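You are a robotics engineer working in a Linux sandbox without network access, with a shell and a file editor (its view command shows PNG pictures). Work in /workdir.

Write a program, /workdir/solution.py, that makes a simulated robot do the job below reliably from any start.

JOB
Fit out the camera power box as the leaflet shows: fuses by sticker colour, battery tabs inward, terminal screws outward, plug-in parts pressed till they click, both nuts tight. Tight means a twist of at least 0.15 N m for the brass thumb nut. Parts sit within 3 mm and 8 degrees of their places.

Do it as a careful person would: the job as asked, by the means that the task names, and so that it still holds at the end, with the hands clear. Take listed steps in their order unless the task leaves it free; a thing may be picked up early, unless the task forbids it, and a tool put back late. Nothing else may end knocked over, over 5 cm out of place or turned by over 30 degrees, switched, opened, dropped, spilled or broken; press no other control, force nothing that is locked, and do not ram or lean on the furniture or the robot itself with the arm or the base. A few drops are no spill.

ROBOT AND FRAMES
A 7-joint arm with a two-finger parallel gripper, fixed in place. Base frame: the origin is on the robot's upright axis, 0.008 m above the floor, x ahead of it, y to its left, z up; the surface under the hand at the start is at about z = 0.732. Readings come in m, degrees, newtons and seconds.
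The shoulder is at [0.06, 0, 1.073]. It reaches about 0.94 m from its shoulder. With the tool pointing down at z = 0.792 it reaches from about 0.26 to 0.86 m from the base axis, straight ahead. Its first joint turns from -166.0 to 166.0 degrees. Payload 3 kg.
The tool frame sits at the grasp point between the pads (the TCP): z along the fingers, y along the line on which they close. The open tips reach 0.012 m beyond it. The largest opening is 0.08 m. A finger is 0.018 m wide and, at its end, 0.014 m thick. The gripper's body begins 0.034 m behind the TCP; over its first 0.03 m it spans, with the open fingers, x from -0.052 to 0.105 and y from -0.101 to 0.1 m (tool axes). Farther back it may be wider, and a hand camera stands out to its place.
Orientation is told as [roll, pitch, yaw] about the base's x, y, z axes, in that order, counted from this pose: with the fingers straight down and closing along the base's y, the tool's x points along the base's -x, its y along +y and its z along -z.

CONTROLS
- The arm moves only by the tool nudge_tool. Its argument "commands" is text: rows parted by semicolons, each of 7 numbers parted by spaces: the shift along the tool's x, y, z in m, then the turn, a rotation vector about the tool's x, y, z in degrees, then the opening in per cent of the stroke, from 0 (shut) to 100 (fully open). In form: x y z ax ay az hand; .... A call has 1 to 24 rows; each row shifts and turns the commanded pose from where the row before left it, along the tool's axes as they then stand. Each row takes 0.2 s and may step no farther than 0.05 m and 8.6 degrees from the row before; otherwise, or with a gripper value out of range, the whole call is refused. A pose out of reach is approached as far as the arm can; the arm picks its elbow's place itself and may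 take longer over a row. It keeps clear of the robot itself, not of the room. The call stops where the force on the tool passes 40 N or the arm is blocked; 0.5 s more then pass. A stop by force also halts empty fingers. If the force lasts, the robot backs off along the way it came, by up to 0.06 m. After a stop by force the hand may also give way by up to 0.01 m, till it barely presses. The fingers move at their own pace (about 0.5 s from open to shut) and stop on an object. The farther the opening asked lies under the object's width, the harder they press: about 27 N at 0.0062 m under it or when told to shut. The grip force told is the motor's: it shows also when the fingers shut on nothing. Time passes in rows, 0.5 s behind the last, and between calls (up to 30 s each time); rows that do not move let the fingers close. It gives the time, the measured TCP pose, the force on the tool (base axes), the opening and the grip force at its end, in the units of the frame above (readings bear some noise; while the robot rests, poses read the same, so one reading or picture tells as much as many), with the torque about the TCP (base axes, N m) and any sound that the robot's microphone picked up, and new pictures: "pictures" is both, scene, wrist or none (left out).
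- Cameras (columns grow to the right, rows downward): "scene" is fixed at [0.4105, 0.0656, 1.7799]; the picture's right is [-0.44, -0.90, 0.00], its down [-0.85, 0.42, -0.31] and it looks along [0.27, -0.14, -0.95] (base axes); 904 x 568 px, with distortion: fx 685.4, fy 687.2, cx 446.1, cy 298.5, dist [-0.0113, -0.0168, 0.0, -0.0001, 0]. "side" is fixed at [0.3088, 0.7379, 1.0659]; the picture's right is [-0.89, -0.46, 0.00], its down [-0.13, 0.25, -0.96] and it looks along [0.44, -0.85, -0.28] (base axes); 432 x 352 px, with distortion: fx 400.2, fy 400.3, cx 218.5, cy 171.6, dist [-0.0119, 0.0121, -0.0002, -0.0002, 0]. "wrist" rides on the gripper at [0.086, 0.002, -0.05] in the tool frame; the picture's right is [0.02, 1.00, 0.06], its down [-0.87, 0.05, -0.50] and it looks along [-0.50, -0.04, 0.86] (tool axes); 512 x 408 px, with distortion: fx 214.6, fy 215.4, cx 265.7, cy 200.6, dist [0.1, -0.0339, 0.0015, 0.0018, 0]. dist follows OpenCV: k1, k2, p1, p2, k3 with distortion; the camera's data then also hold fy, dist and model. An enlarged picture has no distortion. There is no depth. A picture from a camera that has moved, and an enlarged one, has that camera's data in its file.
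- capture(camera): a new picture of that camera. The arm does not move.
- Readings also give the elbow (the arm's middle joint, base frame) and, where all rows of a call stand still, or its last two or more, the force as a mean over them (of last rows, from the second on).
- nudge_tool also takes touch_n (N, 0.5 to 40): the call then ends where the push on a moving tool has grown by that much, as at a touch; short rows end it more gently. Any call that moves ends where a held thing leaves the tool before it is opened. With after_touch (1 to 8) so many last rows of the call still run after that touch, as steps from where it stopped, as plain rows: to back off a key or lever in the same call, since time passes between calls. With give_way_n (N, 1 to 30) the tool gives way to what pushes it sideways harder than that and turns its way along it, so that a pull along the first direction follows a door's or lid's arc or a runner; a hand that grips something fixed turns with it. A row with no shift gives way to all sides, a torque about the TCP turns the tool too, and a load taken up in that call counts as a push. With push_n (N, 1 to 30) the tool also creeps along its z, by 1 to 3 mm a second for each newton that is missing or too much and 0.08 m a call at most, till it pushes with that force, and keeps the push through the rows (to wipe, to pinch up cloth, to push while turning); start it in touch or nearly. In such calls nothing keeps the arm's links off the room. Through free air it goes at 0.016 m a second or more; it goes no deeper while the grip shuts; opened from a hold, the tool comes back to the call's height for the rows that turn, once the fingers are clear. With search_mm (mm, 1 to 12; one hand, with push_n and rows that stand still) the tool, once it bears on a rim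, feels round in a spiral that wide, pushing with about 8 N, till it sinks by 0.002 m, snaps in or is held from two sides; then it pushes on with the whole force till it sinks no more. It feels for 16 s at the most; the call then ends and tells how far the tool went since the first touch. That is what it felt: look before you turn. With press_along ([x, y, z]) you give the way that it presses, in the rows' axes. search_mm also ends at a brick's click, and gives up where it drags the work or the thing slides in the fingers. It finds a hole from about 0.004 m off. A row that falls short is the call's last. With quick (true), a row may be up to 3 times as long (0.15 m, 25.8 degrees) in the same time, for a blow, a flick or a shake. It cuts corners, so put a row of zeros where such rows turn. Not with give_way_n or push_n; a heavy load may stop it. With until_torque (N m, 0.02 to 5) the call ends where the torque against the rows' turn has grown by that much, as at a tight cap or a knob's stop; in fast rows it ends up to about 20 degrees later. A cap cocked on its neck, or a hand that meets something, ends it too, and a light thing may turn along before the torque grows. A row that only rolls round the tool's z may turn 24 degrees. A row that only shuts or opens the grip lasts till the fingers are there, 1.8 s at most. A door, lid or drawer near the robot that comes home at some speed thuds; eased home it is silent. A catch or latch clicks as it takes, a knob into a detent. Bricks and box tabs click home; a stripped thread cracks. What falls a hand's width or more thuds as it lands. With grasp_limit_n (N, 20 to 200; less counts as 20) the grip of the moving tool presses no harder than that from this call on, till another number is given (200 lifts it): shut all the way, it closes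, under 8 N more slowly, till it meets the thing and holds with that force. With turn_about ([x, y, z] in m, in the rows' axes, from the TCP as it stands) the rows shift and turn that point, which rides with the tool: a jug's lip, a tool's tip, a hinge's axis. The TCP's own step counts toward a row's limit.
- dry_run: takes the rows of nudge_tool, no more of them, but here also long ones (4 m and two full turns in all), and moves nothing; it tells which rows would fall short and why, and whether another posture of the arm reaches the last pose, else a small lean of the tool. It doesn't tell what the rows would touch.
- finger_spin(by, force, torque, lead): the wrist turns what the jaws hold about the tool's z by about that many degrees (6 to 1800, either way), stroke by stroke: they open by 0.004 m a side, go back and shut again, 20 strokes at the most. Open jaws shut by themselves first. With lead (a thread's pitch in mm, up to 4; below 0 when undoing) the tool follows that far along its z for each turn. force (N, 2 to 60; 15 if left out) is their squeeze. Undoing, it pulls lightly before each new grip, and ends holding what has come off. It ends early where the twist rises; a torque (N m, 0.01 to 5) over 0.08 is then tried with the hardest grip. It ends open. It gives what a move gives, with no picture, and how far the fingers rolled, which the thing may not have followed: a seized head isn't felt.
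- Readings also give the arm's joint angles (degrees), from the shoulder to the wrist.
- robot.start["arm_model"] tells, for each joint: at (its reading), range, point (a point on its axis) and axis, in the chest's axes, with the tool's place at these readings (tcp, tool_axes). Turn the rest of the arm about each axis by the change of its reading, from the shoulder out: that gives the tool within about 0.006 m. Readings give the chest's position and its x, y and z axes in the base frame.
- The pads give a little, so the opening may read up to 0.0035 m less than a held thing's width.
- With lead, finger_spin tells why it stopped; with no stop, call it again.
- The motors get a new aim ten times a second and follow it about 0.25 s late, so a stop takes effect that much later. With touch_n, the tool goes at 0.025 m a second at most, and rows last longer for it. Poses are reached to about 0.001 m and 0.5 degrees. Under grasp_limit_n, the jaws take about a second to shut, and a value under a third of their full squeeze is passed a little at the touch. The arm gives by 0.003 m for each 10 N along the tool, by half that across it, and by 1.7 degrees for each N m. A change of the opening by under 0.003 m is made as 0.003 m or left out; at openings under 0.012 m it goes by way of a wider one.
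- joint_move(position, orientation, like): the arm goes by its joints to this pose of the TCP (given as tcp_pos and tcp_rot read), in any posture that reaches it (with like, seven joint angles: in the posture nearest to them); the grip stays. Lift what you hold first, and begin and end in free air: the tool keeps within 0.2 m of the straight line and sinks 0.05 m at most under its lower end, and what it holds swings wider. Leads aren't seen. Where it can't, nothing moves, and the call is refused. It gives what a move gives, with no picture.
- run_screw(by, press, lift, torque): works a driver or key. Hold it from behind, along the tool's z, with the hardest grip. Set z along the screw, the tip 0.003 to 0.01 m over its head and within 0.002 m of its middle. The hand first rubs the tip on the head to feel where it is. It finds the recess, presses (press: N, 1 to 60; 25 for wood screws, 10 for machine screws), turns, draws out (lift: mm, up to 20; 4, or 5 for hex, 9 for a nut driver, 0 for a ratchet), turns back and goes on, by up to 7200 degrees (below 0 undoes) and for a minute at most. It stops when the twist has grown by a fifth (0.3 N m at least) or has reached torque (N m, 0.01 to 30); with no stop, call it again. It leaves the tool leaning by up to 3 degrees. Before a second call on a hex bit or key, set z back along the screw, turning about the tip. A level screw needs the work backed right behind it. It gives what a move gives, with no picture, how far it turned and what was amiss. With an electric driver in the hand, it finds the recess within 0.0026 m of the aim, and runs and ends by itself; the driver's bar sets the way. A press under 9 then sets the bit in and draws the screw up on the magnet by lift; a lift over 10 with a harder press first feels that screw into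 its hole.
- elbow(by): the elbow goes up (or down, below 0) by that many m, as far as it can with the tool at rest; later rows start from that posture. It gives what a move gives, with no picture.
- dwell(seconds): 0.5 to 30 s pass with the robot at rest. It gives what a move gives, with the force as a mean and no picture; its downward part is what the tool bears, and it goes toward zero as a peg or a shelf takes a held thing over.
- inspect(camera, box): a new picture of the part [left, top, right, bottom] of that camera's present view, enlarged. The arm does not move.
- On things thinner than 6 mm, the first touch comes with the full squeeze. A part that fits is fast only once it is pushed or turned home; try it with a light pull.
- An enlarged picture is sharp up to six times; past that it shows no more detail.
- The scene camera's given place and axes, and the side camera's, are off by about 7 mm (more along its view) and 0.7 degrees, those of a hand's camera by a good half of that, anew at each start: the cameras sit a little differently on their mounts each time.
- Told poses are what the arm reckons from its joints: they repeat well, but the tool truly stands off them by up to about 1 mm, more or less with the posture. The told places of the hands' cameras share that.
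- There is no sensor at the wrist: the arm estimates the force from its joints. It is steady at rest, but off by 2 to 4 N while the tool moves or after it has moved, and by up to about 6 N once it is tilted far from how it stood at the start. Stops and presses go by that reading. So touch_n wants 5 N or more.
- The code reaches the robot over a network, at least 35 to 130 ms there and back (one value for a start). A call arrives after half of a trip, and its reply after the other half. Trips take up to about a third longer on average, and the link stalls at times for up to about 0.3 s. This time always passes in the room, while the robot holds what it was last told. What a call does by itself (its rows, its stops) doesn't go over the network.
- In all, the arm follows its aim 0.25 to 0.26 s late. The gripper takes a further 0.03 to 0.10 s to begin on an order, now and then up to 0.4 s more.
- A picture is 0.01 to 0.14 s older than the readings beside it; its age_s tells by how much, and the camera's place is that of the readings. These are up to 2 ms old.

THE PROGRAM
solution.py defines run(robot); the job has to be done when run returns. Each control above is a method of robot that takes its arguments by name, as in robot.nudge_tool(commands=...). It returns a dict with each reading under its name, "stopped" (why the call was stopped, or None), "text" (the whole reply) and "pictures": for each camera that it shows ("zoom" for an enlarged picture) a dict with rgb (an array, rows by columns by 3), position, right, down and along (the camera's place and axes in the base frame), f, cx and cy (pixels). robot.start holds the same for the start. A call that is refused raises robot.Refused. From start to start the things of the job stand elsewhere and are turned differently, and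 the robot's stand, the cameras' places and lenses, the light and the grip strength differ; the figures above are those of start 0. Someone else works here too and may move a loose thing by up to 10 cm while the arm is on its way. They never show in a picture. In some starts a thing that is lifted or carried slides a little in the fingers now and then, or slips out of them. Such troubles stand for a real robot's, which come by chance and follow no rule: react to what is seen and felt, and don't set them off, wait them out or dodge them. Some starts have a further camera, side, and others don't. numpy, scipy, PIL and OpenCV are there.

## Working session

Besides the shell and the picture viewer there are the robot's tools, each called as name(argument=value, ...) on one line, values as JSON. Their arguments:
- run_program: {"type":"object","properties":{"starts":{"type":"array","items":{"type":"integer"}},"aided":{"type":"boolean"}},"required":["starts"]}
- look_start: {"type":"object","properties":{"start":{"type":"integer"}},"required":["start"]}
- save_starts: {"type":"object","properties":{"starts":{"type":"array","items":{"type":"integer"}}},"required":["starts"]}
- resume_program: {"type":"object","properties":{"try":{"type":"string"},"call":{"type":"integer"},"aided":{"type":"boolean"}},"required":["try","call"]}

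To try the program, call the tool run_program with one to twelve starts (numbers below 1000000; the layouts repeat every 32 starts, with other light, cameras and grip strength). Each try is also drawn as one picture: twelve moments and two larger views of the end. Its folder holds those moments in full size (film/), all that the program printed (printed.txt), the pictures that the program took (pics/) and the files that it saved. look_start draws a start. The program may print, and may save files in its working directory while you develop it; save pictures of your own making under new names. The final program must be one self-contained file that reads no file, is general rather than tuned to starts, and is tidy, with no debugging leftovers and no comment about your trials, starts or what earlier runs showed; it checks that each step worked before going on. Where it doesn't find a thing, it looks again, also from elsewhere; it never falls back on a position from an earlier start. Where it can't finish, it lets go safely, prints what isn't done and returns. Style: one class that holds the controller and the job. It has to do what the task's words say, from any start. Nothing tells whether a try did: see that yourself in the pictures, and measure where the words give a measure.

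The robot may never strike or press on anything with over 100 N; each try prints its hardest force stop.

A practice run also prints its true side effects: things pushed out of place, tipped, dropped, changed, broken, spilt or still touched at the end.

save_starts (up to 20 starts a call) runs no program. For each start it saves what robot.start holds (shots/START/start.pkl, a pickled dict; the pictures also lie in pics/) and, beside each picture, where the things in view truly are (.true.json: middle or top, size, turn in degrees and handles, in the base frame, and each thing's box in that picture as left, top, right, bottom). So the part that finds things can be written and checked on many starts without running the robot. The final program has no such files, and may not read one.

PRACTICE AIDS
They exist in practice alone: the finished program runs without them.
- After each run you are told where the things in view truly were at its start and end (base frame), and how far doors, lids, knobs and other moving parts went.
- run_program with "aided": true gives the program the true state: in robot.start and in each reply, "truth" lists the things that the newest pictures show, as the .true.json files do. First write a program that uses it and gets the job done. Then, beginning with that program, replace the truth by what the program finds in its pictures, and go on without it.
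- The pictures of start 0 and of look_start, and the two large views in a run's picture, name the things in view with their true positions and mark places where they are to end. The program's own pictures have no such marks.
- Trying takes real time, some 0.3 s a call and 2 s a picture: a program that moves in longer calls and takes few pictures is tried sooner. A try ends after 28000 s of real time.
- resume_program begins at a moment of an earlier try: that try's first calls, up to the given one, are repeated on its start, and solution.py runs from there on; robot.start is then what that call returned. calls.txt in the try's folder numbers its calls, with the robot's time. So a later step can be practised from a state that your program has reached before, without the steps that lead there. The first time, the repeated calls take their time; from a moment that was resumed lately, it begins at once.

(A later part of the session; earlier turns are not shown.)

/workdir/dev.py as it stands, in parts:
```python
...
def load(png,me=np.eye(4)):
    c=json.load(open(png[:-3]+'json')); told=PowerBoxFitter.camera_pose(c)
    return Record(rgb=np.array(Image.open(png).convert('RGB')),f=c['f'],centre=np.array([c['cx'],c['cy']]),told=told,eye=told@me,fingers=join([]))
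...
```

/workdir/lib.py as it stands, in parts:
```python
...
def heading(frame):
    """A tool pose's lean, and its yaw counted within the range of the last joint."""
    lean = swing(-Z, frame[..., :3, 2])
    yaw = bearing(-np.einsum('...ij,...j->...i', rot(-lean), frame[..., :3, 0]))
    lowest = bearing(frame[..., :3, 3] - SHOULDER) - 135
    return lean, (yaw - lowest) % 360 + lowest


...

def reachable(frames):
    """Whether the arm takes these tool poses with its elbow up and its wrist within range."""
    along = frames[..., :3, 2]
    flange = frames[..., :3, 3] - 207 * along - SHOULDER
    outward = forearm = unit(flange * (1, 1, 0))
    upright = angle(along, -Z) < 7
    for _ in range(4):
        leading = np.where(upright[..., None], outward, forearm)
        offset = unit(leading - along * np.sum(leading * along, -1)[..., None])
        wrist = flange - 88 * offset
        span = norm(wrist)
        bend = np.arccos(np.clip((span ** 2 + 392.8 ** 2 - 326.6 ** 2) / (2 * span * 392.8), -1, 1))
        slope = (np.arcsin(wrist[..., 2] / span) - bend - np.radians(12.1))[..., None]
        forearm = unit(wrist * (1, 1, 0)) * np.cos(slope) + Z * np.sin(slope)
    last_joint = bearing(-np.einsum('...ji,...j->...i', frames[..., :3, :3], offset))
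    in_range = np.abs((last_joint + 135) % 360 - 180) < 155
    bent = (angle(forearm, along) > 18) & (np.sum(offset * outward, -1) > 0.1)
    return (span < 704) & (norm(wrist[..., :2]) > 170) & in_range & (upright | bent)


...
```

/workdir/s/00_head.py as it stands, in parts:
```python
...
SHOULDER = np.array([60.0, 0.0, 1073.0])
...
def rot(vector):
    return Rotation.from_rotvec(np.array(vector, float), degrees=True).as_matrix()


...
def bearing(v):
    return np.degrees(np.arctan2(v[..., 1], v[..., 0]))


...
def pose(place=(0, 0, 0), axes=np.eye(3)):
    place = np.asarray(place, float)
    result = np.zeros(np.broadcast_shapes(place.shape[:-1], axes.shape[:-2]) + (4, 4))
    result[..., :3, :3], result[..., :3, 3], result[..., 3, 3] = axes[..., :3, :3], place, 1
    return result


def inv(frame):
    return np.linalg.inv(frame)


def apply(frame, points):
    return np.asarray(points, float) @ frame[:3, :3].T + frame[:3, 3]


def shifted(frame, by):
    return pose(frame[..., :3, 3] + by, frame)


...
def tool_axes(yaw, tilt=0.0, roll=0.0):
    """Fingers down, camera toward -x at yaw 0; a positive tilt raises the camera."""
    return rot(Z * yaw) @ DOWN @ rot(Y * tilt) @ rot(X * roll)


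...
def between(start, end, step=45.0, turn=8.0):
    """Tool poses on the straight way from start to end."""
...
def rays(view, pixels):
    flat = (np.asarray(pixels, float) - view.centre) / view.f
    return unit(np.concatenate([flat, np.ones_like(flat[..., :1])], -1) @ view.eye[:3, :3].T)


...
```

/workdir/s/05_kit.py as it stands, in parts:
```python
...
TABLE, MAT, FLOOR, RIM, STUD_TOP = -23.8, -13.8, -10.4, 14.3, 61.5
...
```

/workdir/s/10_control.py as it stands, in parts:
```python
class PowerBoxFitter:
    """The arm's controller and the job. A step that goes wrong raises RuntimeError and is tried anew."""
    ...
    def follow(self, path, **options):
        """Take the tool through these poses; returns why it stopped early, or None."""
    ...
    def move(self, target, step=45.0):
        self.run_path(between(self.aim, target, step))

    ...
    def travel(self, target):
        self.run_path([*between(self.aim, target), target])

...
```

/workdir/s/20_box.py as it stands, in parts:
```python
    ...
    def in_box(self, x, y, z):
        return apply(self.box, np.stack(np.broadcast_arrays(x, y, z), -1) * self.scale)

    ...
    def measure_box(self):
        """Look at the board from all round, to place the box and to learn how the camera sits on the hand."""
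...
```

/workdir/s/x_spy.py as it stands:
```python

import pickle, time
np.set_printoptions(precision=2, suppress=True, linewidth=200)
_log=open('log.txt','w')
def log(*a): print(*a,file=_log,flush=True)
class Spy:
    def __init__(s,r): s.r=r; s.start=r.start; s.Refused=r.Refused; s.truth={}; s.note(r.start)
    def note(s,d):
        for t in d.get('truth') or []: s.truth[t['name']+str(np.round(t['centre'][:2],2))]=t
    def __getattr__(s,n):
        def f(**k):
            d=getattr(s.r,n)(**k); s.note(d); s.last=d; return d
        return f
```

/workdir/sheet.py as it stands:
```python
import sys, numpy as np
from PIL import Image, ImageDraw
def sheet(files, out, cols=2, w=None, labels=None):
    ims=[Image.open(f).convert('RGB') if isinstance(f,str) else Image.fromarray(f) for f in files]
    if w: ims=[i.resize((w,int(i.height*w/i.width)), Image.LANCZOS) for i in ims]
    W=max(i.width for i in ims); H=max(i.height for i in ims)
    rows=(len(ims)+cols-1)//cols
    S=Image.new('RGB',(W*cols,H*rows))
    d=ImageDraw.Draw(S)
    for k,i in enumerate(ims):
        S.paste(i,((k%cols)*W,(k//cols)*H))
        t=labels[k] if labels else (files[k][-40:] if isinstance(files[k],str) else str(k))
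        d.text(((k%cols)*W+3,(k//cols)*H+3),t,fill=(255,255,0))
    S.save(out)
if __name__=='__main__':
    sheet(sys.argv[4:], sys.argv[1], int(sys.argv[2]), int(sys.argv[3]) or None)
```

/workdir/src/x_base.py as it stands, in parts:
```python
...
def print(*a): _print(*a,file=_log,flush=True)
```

run_program(starts=[2,10], aided=true)

```text
start 2: the program ran to its end; ended at 201 s after 503 calls; force stops 0; side effects: none; picture: runs/014_start2/film.png
truly, at the start (base frame, m): stand-by battery middle [0.848, 0.289, 0.765], turned 18.0 degrees; battery strap middle [0.807, 0.18, 0.751], turned -29.0 degrees; orange fuse middle [0.482, 0.627, 0.742], turned 131.0 degrees; terminal block middle [0.335, 0.678, 0.747], turned 1.0 degrees; purple fuse middle [0.361, 0.751, 0.732], turned -33.0 degrees; terminal block middle [0.301, 0.652, 0.747], turned 97.0 degrees; red fuse middle [0.399, 0.71, 0.742], turned -50.0 degrees; terminal block middle [0.385, 0.503, 0.747], turned 119.0 degrees; red fuse middle [0.491, 0.551, 0.75], turned -46.0 degrees; terminal block middle [0.4, 0.607, 0.747], turned -86.0 degrees; orange fuse middle [0.442, 0.603, 0.75], turned -46.0 degrees; terminal block middle [0.342, 0.539, 0.747], turned -88.0 degrees; purple fuse middle [0.428, 0.69, 0.742], turned 105.0 degrees; terminal block middle [0.285, 0.673, 0.737], turned 25.0 degrees; relay middle [0.687, 0.216, 0.753], turned -11.0 degrees; supply module middle [0.532, 0.72, 0.754], turned 137.0 degrees
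truly, at the end (base frame, m): stand-by battery middle [0.848, 0.289, 0.765], turned 18.0 degrees; battery strap middle [0.807, 0.18, 0.751], turned -29.0 degrees; orange fuse middle [0.482, 0.627, 0.742], turned 131.0 degrees; terminal block middle [0.335, 0.678, 0.747], turned 1.0 degrees; purple fuse middle [0.361, 0.751, 0.732], turned -33.0 degrees; terminal block middle [0.301, 0.652, 0.747], turned 97.0 degrees; red fuse middle [0.399, 0.71, 0.742], turned -50.0 degrees; terminal block middle [0.385, 0.503, 0.747], turned 119.0 degrees; red fuse middle [0.491, 0.551, 0.75], turned -46.0 degrees; terminal block middle [0.4, 0.607, 0.747], turned -86.0 degrees; orange fuse middle [0.442, 0.603, 0.75], turned -46.0 degrees; terminal block middle [0.342, 0.539, 0.747], turned -88.0 degrees; purple fuse middle [0.428, 0.69, 0.742], turned 105.0 degrees; terminal block middle [0.285, 0.673, 0.737], turned 25.0 degrees; relay middle [0.687, 0.216, 0.753], turned -11.0 degrees; supply module middle [0.532, 0.72, 0.754], turned 137.0 degrees

start 10: the program ran to its end; ended at 181 s after 503 calls; force stops 2, the hardest at 40 N; side effects: none; picture: runs/014_start10/film.png
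truly, at the start (base frame, m): stand-by battery middle [0.821, -0.389, 0.769], turned 172.0 degrees; battery strap middle [0.708, -0.359, 0.755], turned -108.0 degrees; orange fuse middle [0.723, 0.268, 0.745], turned 87.0 degrees; terminal block middle [0.708, 0.159, 0.75], turned 158.0 degrees; purple fuse middle [0.749, 0.299, 0.754], turned -93.0 degrees; terminal block middle [0.685, 0.115, 0.75], turned 0.0 degrees; red fuse middle [0.741, 0.155, 0.754], turned 89.0 degrees; terminal block middle [0.638, 0.35, 0.744], turned 132.0 degrees; red fuse middle [0.739, 0.119, 0.754], turned -93.0 degrees; terminal block middle [0.585, 0.152, 0.741], turned 67.0 degrees; orange fuse middle [0.822, 0.269, 0.745], turned -99.0 degrees; terminal block middle [0.686, 0.226, 0.75], turned -171.0 degrees; purple fuse middle [0.797, 0.326, 0.745], turned -26.0 degrees; terminal block middle [0.639, 0.257, 0.75], turned -43.0 degrees; relay middle [0.728, -0.259, 0.757], turned 172.0 degrees; supply module middle [0.874, 0.189, 0.758], turned -71.0 degrees
truly, at the end (base frame, m): stand-by battery middle [0.821, -0.389, 0.769], turned 172.0 degrees; battery strap middle [0.708, -0.359, 0.755], turned -108.0 degrees; orange fuse middle [0.723, 0.268, 0.745], turned 87.0 degrees; terminal block middle [0.708, 0.159, 0.75], turned 158.0 degrees; purple fuse middle [0.749, 0.299, 0.754], turned -93.0 degrees; terminal block middle [0.685, 0.115, 0.75], turned 0.0 degrees; red fuse middle [0.741, 0.155, 0.754], turned 89.0 degrees; terminal block middle [0.638, 0.35, 0.744], turned 132.0 degrees; red fuse middle [0.739, 0.119, 0.754], turned -93.0 degrees; terminal block middle [0.585, 0.152, 0.741], turned 67.0 degrees; orange fuse middle [0.822, 0.269, 0.745], turned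 -99.0 degrees; terminal block middle [0.686, 0.226, 0.75], turned -171.0 degrees; purple fuse middle [0.797, 0.326, 0.745], turned -26.0 degrees; terminal block middle [0.639, 0.257, 0.75], turned -43.0 degrees; relay middle [0.728, -0.259, 0.757], turned 172.0 degrees; supply module middle [0.874, 0.189, 0.758], turned -71.0 degrees
```

```bash
cd /workdir && cut -c1-330 runs/014_start2/log.txt; cut -c1-200 runs/014_start10/log.txt | sed 2d; python -c "
from dev import *
o=pickle.load(open('runs/014_start2/reach.pkl','rb'))
import re,collections
print(collections.Counter(re.sub(r'[-\d.]+','N',t)[:260] for p,t in o).most_common(6))"
```

```text
box [581.26 423.92 753.85] -46.4601823398078 0.9672411352619465 [ 1.68 -1.64 -8.05] [-0.1   0.13  0.48] ['orange fuse', 'purple fuse', 'red fuse', 'red fuse', 'orange fuse', 'purple fuse'] 16.165738105773926
[{'name': 'stand-by battery', 'centre': [0.848, 0.289, 0.765], 'size': [0.094, 0.042, 0.05], 'yaw': 18.0, 'tilt': 0, 'foot_top_z': [0.74, 0.79]}, {'name': 'battery strap', 'centre': [0.807, 0.18, 0.751], 'size': [0.139, 0.019, 0.008], 'yaw': -29.0, 'tilt': 0, 'foot_top_z': [0.748, 0.755]}]
touch 0 0 0 0.5 block 0 dz -0.43 [ 0.4 -0.7  1. ] stopped in row 16: the force on the tool changed by as much as was asked; the commanded pose now lies on the row's line, as far along as the tool got [39.9, 27.3, -4.3, 143.8, 12.5, 9.3, -9.6] [ 0.    0.2  -0.32]
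touch 0 0 0 1 block 0 dz -0.23 [-0.1 -0.7  0.5] stopped in row 9: the force on the tool changed by as much as was asked; the commanded pose now lies on the row's line, as far along as the tool got [40.0, 27.4, -4.3, 144.0, 12.1, 8.6, -8.7] [ 0.2  -0.3   0.28]
touch 0 0 0 2 block 0 dz -0.53 [-0.7 -0.7  1. ] stopped in row 6: the force on the tool changed by as much as was asked; the commanded pose now lies on the row's line, as far along as the tool got [39.6, 27.3, -4.1, 143.9, 11.9, 9.5, -9.2] [ 0.    0.4  -0.22]
touch 0 0 0 4 block 0 dz -0.53 [ 1.1 -0.3  0.6] stopped in row 4: the force on the tool changed by as much as was asked; the commanded pose now lies on the row's line, as far along as the tool got [38.9, 27.3, -3.6, 144.0, 11.3, 8.8, -8.6] [-0.1  -0.2  -0.12]
touch 90 0 0 1 block 0 dz -0.23 [-0.7 -1.1  1.7] stopped in row 9: the force on the tool changed by as much as was asked; the commanded pose now lies on the row's line, as far along as the tool got [28.6, 27.2, 2.7, 143.9, -9.2, 9.1, -83.2] [-0.1   0.2  -0.22]
touch 0 50 0 0.7 block 0 dz -0.64 [ 0.3 -1.  -0.2] stopped in row 14: the force on the tool changed by as much as was asked; the commanded pose now lies on the row's line, as far along as the tool got [37.7, 45.5, -5.0, 104.6, 3.4, 79.9, -2.4] [-0.24 -0.3   0.12]
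touch 0 60 0 0.7 block 6 dz -0.96 [-0.3  1.2  1.9] stopped in row 12: the force on the tool changed by as much as was asked; the commanded pose now lies on the row's line, as far along as the tool got [36.6, 51.5, -3.9, 94.8, 2.3, 93.8, -2.0] [ 0.1  -0.1  -0.06]
touch 90 50 0 0.7 block 0 dz -0.44 [-0.8  0.1  1. ] stopped in row 14: the force on the tool changed by as much as was asked; the commanded pose now lies on the row's line, as far along as the tool got [50.8, 34.1, -3.4, 130.1, -62.6, 53.9, -19.7] [-0.06 -0.1   0.05]
touch 90 -30 0 0.7 block 0 dz -0.49 [-0.6 -0.1 -0.2] stopped in row 14: the force on the tool changed by as much as was asked; the commanded pose now lies on the row's line, as far along as the tool got [-11.9, 34.8, 35.8, 139.9, 28.7, 20.2, -130.7] [0.14 0.1  0.25]
touch 90 -42 0 0.7 block 8 dz -1.15 [-1.5 -0.6  1.3] stopped in row 14: the force on the tool changed by as much as was asked; the commanded pose now lies on the row's line, as far along as the tool got [-20.6, 37.8, 40.1, 136.9, 33.6, 30.7, -139.2] [-0.05  0.1  -0.16]
touch -90 50 0 0.7 block 0 dz -0.54 [ 0.  -1.8  0.2] stopped in row 14: the force on the tool changed by as much as was asked; the commanded pose now lies on the row's line, as far along as the tool got [-3.3, 36.3, 21.5, 131.4, 53.0, 45.6, 24.6] [-0.21  0.1  -0.07]
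touch -90 -42 0 0.7 block 8 dz -1.65 [-0.1 -0.7  0.1] stopped in row 14: the force on the tool changed by as much as was asked; the commanded pose now lies on the row's line, as far along as the tool got [112.3, 58.7, -55.0, 138.2, 22.2, 27.4, 99.4] [-0.01  0.4  -0.01]
touch 0 0 15 0.7 block 1 dz -0.53 [-0.2  0.4  1.7] stopped in row 12: the force on the tool changed by as much as was asked; the commanded pose now lies on the row's line, as far along as the tool got [72.3, 31.5, -30.8, 143.5, 4.1, 12.1, 7.9] [0.1  0.24 0.12]
touch 0 0 35 0.7 block 4 dz -6.98 [-1.3  0.5  2.9] None [93.1, 40.7, -45.8, 140.3, -13.1, 21.7, 31.6] [-0.2  -0.07 -0.1 ]
time 156.73443412780762
box [706.67 -35.57 757.31] -93.30870987981294 0.9773199280464927 [-1.82 -0.99 -7.49] [0.41 0.36 0.41] ['orange fuse', 'purple fuse', 'red fuse', 'red fuse', 'orange fuse', 'purple fuse'] 15.8572702407
touch 0 0 0 0.5 block 0 dz -0.05 [-0.9 -0.5  0.5] stopped in row 15: the force on the tool changed by as much as was asked; the commanded pose now lies on the row's line, as far along as the tool got 
touch 0 0 0 1 block 0 dz -0.05 [-0.4 -1.4 -0.2] stopped in row 9: the force on the tool changed by as much as was asked; the commanded pose now lies on the row's line, as far along as the tool got [-0
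touch 0 0 0 2 block 0 dz -0.25 [-0.7  0.8  1.5] stopped in row 6: the force on the tool changed by as much as was asked; the commanded pose now lies on the row's line, as far along as the tool got [-0
touch 0 0 0 4 block 0 dz -0.15 [ 0.9  2.2 -0.4] stopped in row 4: the force on the tool passed its limit at 40 N (the readings are from after the stop); the commanded pose is now the measured one [-0.
touch 90 0 0 1 block 0 dz -0.25 [-1.   0.1  0.8] stopped in row 9: the force on the tool changed by as much as was asked; the commanded pose now lies on the row's line, as far along as the tool got [-
touch 0 50 0 0.7 block 0 dz -0.37 [0.2 0.  0.3] stopped in row 13: the force on the tool changed by as much as was asked; the commanded pose now lies on the row's line, as far along as the tool got [0
touch 0 60 0 0.7 block 6 dz -0.58 [-0.6  0.1  2.8] stopped in row 13: the force on the tool changed by as much as was asked; the commanded pose now lies on the row's line, as far along as the tool got
touch 90 50 0 0.7 block 0 dz -0.37 [0.1 1.  0.3] stopped in row 14: the force on the tool changed by as much as was asked; the commanded pose now lies on the row's line, as far along as the tool got [
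touch 90 -30 0 0.7 block 0 dz -0.12 [ 0.6 -0.3  1.7] stopped in row 14: the force on the tool changed by as much as was asked; the commanded pose now lies on the row's line, as far along as the tool g
touch 90 -42 0 0.7 block 8 dz -0.57 [-0.3 -0.2  1.2] stopped in row 12: the force on the tool changed by as much as was asked; the commanded pose now lies on the row's line, as far along as the tool g
touch -90 50 0 0.7 block 0 dz -0.27 [ 0.  -1.1  1.1] stopped in row 12: the force on the tool changed by as much as was asked; the commanded pose now lies on the row's line, as far along as the tool g
touch -90 -42 0 0.7 block 8 dz -2.27 [-1.5 -0.5  0.4] stopped in row 15: the force on the tool changed by as much as was asked; the commanded pose now lies on the row's line, as far along as the tool 
touch 0 0 15 0.7 block 1 dz -0.35 [ 0.4 -1.   0.9] stopped in row 12: the force on the tool changed by as much as was asked; the commanded pose now lies on the row's line, as far along as the tool got
touch 0 0 35 0.7 block 4 dz -6.10 [ 1.  -1.   0.9] stopped in row 18: the force on the tool passed its limit at 40 N (the readings are from after the stop); the commanded pose is now the measured one 
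time 145.86295247077942
[('every row is in reach', 307), ('would fall short: row N (row N: the arm is stretched; short by N m and N degrees; no clear posture reaches the last pose from here; it does with the tool turned by [N, N, N] degrees about the base axes)', 38), ('would fall short: row N, N (row N: the arm is stretched; short by N m and N degrees; no clear posture reaches the last pose from here)', 24), ('would fall short: row N (row N: the arm is stretched; short by N m and N degrees; no clear posture reaches the last pose from here)', 16), ('would fall short: row N, N, N (row N: the arm is stretched; short by N m and N degrees; no clear posture reaches the last pose from here)', 13), ('would fall short: row N (row N: joint N, N at its end (N is at the shoulder); short by N m and N degrees; another posture of the arm reaches the last pose)', 1)]
```

```bash
cd /workdir && cat > g2.py <<'E'
from dev import *
import lib,inspect
src=inspect.getsource(reachable).replace('return (span < 704)','return span, (span < 704)').replace('def reachable','def reach2'); exec(src)
o=pickle.load(open('runs/014_start2/reach.pkl','rb'))+pickle.load(open('runs/014_start10/reach.pkl','rb'))
S=np.array([reach2(np.array(p))[0].max() for p,t in o]); M=np.array([reachable(np.array(p)).all() for p,t in o]); R=np.array([t.startswith('every') for p,t in o])
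print('both',(M&R).sum(),'model only',(M&~R).sum(),'real only',(~M&R).sum(),'real only short span',(~M&R&(S<704)).sum())
print(np.sort(S[R])[-25:].round(0)); print(np.sort(S[~R])[:25].round(0))
for (p,t),m,r in zip(o,M,R):
    if m and not r: print(p[-1][:3,3],heading(p[-1]),t)
E
python g2.py
```

```text
both 368 model only 0 real only 230 real only short span 184
[715. 715. 716. 716. 716. 716. 717. 717. 717. 717. 717. 717. 718. 718. 719. 719. 719. 719. 720. 720. 721. 721. 722. 722. 725.]
[433. 685. 687. 711. 712. 723. 724. 724. 724. 724. 724. 725. 725. 726. 726. 728. 728. 728. 729. 730. 730. 731. 732. 732. 733.]
```

```bash
cd /workdir && python sheet.py v/a.png 3 450 start0/pics/000_side.png $(ls shots/{1,2,3,4,5,6,7,9,10}/pics/*side.png 2>/dev/null | head -3) $(ls runs/014_start2/film/* | tail -2)
```

```text
(no output)
```

View /workdir/v/a.png

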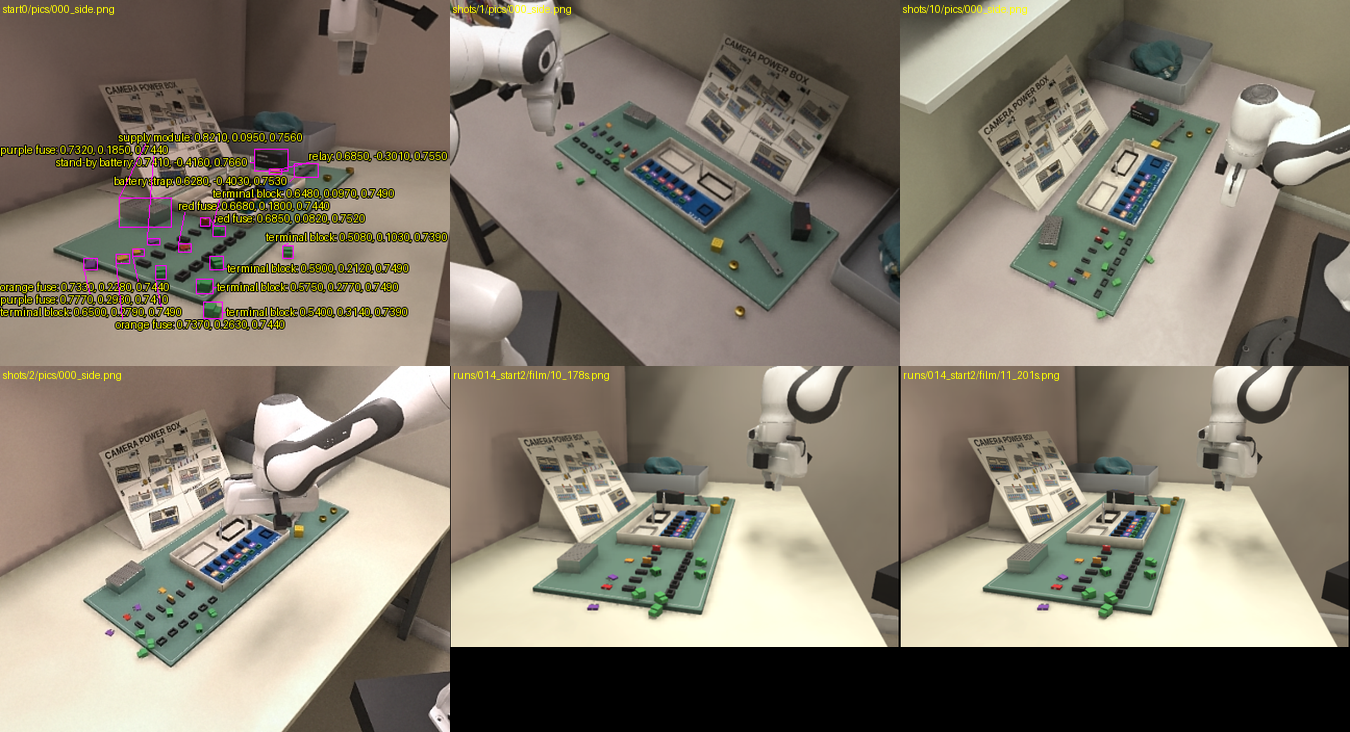

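```bash
cd /workdir && python - <<'E'
from dev import *
b0=pose((653.06,-70.52,754.84),rot(Z*-93.49)); b10=pose((706.67,-35.57,757.31),rot(Z*-93.31))
for f,b,px in (('start0/pics/000_scene.png',b0,[(0,118),(370,0)]),(glob.glob('shots/10/pics/*side.png')[0],b10,[(30.5,106),(176,0)])):
    v=load(f); e=apply(inv(b),v.eye[:3,3]); print(e)
    for d in rays(v,px)@b[:3,:3]:
        print([ (z,(e+d*(z-e[2])/d[2])[:2].round()) for z in (300,350,400,450,500)])
E
```

```text
[-121.1  -250.4  1025.06]
[(300, array([-441.,  386.])), (350, array([-419.,  342.])), (400, array([-397.,  298.])), (450, array([-374.,  254.])), (500, array([-352.,  211.]))]
[(300, array([ 36., 375.])), (350, array([ 25., 332.])), (400, array([ 14., 289.])), (450, array([  3., 246.])), (500, array([ -8., 203.]))]
[-785.24 -369.53 1053.29]
[(300, array([-211.,  495.])), (350, array([-249.,  438.])), (400, array([-287.,  381.])), (450, array([-325.,  323.])), (500, array([-364.,  266.]))]
[(300, array([473., 443.])), (350, array([389., 389.])), (400, array([306., 335.])), (450, array([222., 281.])), (500, array([139., 227.]))]
```

```bash
cd /workdir && cat > s/x_hand.py <<'E'

def run(robot):
    import re
    t0=time.time(); r=Spy(robot); j=PowerBoxFitter(r)
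    j.measure_box(); rng=np.random.default_rng(0)
    for P,op in ((j.in_box(30,-200,TABLE),0),(j.in_box(0,-92,MAT),0),(j.in_box(30,-200,TABLE),25)):
        a=bearing(P-SHOULDER); j.opening=op
        T=pose(P+Z*12,tool_axes(a+90)); j.travel(shifted(T,Z*70))
        for step in (1,1.5,2.5,5):
            out=[]
            for i in range(8):
                j.travel(shifted(T,Z*(3*step+2+rng.uniform(0,3))))
                s=j.follow(between(j.aim,shifted(T,-Z*8),step),touch_n=7)
                out.append((re.findall(r'limit at (\d+)',s or '') or ['-'])[0])
            log(op,step,out)
        j.move(shifted(j.aim,Z*70))
    log(r.last['joint angles']); d=r.elbow(by=-0.1); log(d['joint angles'],d['tcp_pos']); d=r.elbow(by=0.3); log(d['text'])
E
cat s/00_head.py s/05_kit.py s/10_control.py s/20_box.py s/30_parts.py s/x_spy.py s/x_hand.py > solution.py
```

```text
(no output)
```

run_program(starts=[10], aided=true)

```text
start 10: the program ran to its end; ended at 336 s after 218 calls; force stops 9, the hardest at 40 N; side effects: none; picture: runs/015_start10/film.png
truly, at the start (base frame, m): stand-by battery middle [0.821, -0.389, 0.769], turned 172.0 degrees; battery strap middle [0.708, -0.359, 0.755], turned -108.0 degrees; orange fuse middle [0.723, 0.268, 0.745], turned 87.0 degrees; terminal block middle [0.708, 0.159, 0.75], turned 158.0 degrees; purple fuse middle [0.749, 0.299, 0.754], turned -93.0 degrees; terminal block middle [0.685, 0.115, 0.75], turned 0.0 degrees; red fuse middle [0.741, 0.155, 0.754], turned 89.0 degrees; terminal block middle [0.638, 0.35, 0.744], turned 132.0 degrees; red fuse middle [0.739, 0.119, 0.754], turned -93.0 degrees; terminal block middle [0.585, 0.152, 0.741], turned 67.0 degrees; orange fuse middle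 [0.822, 0.269, 0.745], turned -99.0 degrees; terminal block middle [0.686, 0.226, 0.75], turned -171.0 degrees; purple fuse middle [0.797, 0.326, 0.745], turned -26.0 degrees; terminal block middle [0.639, 0.257, 0.75], turned -43.0 degrees; relay middle [0.728, -0.259, 0.757], turned 172.0 degrees; supply module middle [0.874, 0.189, 0.758], turned -71.0 degrees
truly, at the end (base frame, m): stand-by battery middle [0.821, -0.389, 0.769], turned 172.0 degrees; battery strap middle [0.708, -0.359, 0.755], turned -108.0 degrees; orange fuse middle [0.723, 0.268, 0.745], turned 87.0 degrees; terminal block middle [0.708, 0.159, 0.75], turned 158.0 degrees; purple fuse middle [0.749, 0.299, 0.754], turned -93.0 degrees; terminal block middle [0.685, 0.115, 0.75], turned 0.0 degrees; red fuse middle [0.741, 0.155, 0.754], turned 89.0 degrees; terminal block middle [0.638, 0.35, 0.744], turned 132.0 degrees; red fuse middle [0.739, 0.119, 0.754], turned -93.0 degrees; terminal block middle [0.585, 0.152, 0.741], turned 67.0 degrees; orange fuse middle [0.822, 0.269, 0.745], turned -99.0 degrees; terminal block middle [0.686, 0.226, 0.75], turned -171.0 degrees; purple fuse middle [0.797, 0.326, 0.745], turned -26.0 degrees; terminal block middle [0.639, 0.257, 0.75], turned -43.0 degrees; relay middle [0.728, -0.259, 0.757], turned 172.0 degrees; supply module middle [0.874, 0.189, 0.758], turned -71.0 degrees
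```

```bash
cd /workdir && cat runs/015_start10/log.txt
```

```text
0 1 ['-', '-', '-', '-', '-', '-', '-', '-']
0 1.5 ['-', '-', '40', '40', '-', '40', '-', '-']
0 2.5 ['-', '-', '-', '-', '-', '-', '-', '-']
0 5 ['-', '-', '-', '40', '-', '-', '-', '-']
0 1 ['-', '-', '-', '-', '-', '-', '-', '-']
0 1.5 ['-', '-', '-', '-', '-', '-', '-', '-']
0 2.5 ['-', '-', '-', '-', '-', '-', '-', '-']
0 5 ['-', '-', '-', '-', '-', '-', '-', '-']
25 1 ['-', '-', '-', '-', '-', '40', '-', '40']
25 1.5 ['-', '-', '-', '40', '-', '-', '-', '-']
25 2.5 ['-', '-', '-', '-', '-', '-', '40', '-']
25 5 ['-', '-', '-', '40', '-', '-', '-', '-']
[-24.9, 15.2, 15.9, 146.0, -12.6, 19.5, -81.0]
[-85.6, 50.7, 71.0, 139.6, -73.4, 49.6, -42.3] [0.5094, -0.0539, 0.8158]
time_s: 335.6
tcp_pos: [0.5095, -0.0532, 0.8158]
tcp_rot: [-0.1, -0.2, 83.3]
force: [0.3, 0.7, -0.1]
torque: [-0.03, 0.1, 0.07]
finger_gap: 0.025
gripper_force: 0.1
joint angles: [-16.4, 14.8, 8.5, 146.1, -5.8, 19.3, -86.0]
elbow: [0.2159, -0.0328, 1.358]
out of reach, approached as far as the arm can: row 1
chest position: [0.0001, 0.0002, 1.0729]
chest axes: [[1.0, 0.0, 0.0], [0.0, 1.0, 0.0], [0.0, 0.0, 1.0]]
stops so far: 9, the hardest at 40 N
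```

```bash
cd /workdir && grep -l snap runs/00*/log.txt; for f in $(grep -l snap runs/00*/log.txt); do echo $f; grep -B9 -A2 snap $f | cut -c1-150 | head -42; done
```

```text
runs/008_start0/log.txt
runs/008_start0/log.txt
  z [0.0392 0.2323 7.85  ] [-0.3 -0.4  0.8]
go t=23.8 err mm [0.6392 0.9323 1.1   ] deg [ 0.    0.   -0.09] F [-1.1  2.3  4.9] gap 0.0489 26.8
  z [0.6392 0.9323 5.95  ] [-1.1  2.3  4.9]
go t=25.2 err mm [0.4392 0.8323 3.6   ] deg [-0.1  -0.1  -0.09] F [-3.6  2.7  9.6] gap 0.0489 27.0
  z [0.4392 0.8323 5.45  ] [-3.6  2.7  9.6]
go t=26.6 err mm [0.4392 0.8323 6.    ] deg [-0.1   0.   -0.09] F [-4.9  2.8 13.3] gap 0.0489 27.1
  z [0.4392 0.8323 4.85  ] [-4.9  2.8 13.3]
go t=27.9 err mm [0.6392 0.7323 7.5   ] deg [-0.1   0.   -0.09] F [-7.6  3.  18.1] gap 0.0489 26.6
  z [0.6392 0.7323 3.35  ] [-7.6  3.  18.1]
  >> heard: snap
go t=29.3 err mm [0.6392 0.6323 6.6   ] deg [ 0.    0.   -0.19] F [-8.2  3.7 19.1] gap 0.0492 27.1
  z [ 0.6392  0.6323 -0.55  ] [-8.2  3.7 19.1]
--
  z [-0.3664 -0.0936  7.05  ] [-0.4 -0.5  3.2]
go t=247.0 err mm [-0.1664  0.1064  1.7   ] deg [-0.1  -0.    0.11] F [-2.8 -2.4  7.4] gap 0.0246 26.9
  z [-0.1664  0.1064  5.75  ] [-2.8 -2.4  7.4]
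go t=248.4 err mm [-0.1664  0.0064  4.    ] deg [-0.1  -0.    0.01] F [-4.6 -1.7 11.4] gap 0.0246 26.6
  z [-0.1664  0.0064  5.05  ] [-4.6 -1.7 11.4]
go t=249.7 err mm [-0.1664  0.1064  5.6   ] deg [-0.1  -0.    0.01] F [-6.  -0.9 15.5] gap 0.0246 26.9
  z [-0.1664  0.1064  3.65  ] [-6.  -0.9 15.5]
go t=251.1 err mm [-0.2664 -0.0936  7.9   ] deg [-0.1  -0.    0.01] F [-7.3  1.1 19.3] gap 0.0246 26.8
  z [-0.2664 -0.0936  2.95  ] [-7.3  1.1 19.3]
  >> heard: snap
go t=252.5 err mm [-0.0664 -0.1936  7.4   ] deg [-0.1  -0.1   0.01] F [-8.7  0.1 20. ] gap 0.0246 27.4
  z [-0.0664 -0.1936 -0.55  ] [-8.7  0.1 20. ]
--
go t=271.4 err mm [0.4702 0.1648 9.45  ] deg [ 0.   -0.2   0.01] F [-0.4 -0.8  4.3] gap 0.0039 26.9
TRUTH {'name': 'red fuse', 'centre': [0.675, -0.056, 0.773], 'size': [0.005, 0.018, 0.018], 'yaw': -93.0, 'tilt': 1, 'foot_top_z': [0.764, 0.782]}
  z [0.4702 0.1648 5.45  ] [-0.4 -0.8  4.3]
go t=272.8 err mm [0.2702 0.1648 2.8   ] deg [ 0.   -0.3   0.01] F [ 0.5 -1.1  8.3] gap 0.0039 27.0
  z [0.2702 0.1648 5.25  ] [ 0.5 -1.1  8.3]
go t=274.2 err mm [0.5702 0.1648 4.3   ] deg [ 0.   -0.3   0.01] F [-1.4 -1.  13.2] gap 0.0039 27.1
  z [0.5702 0.1648 3.75  ] [-1.4 -1.  13.2]
go t=275.6 err mm [0.7702 0.0648 6.1   ] deg [ 0.   -0.4   0.01] F [-3.7 -0.3 18.1] gap 0.0039 27.3
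  z [0.7702 0.0648 2.55  ] [-3.7 -0.3 18.1]
  >> heard: snap
go t=276.9 err mm [ 1.0702 -0.1352  6.3   ] deg [ 0.   -0.5   0.01] F [-4.2 -1.  17.3] gap 0.0039 26.5
  z [ 1.0702 -0.1352 -0.25  ] [-4.2 -1.  17.3]
```

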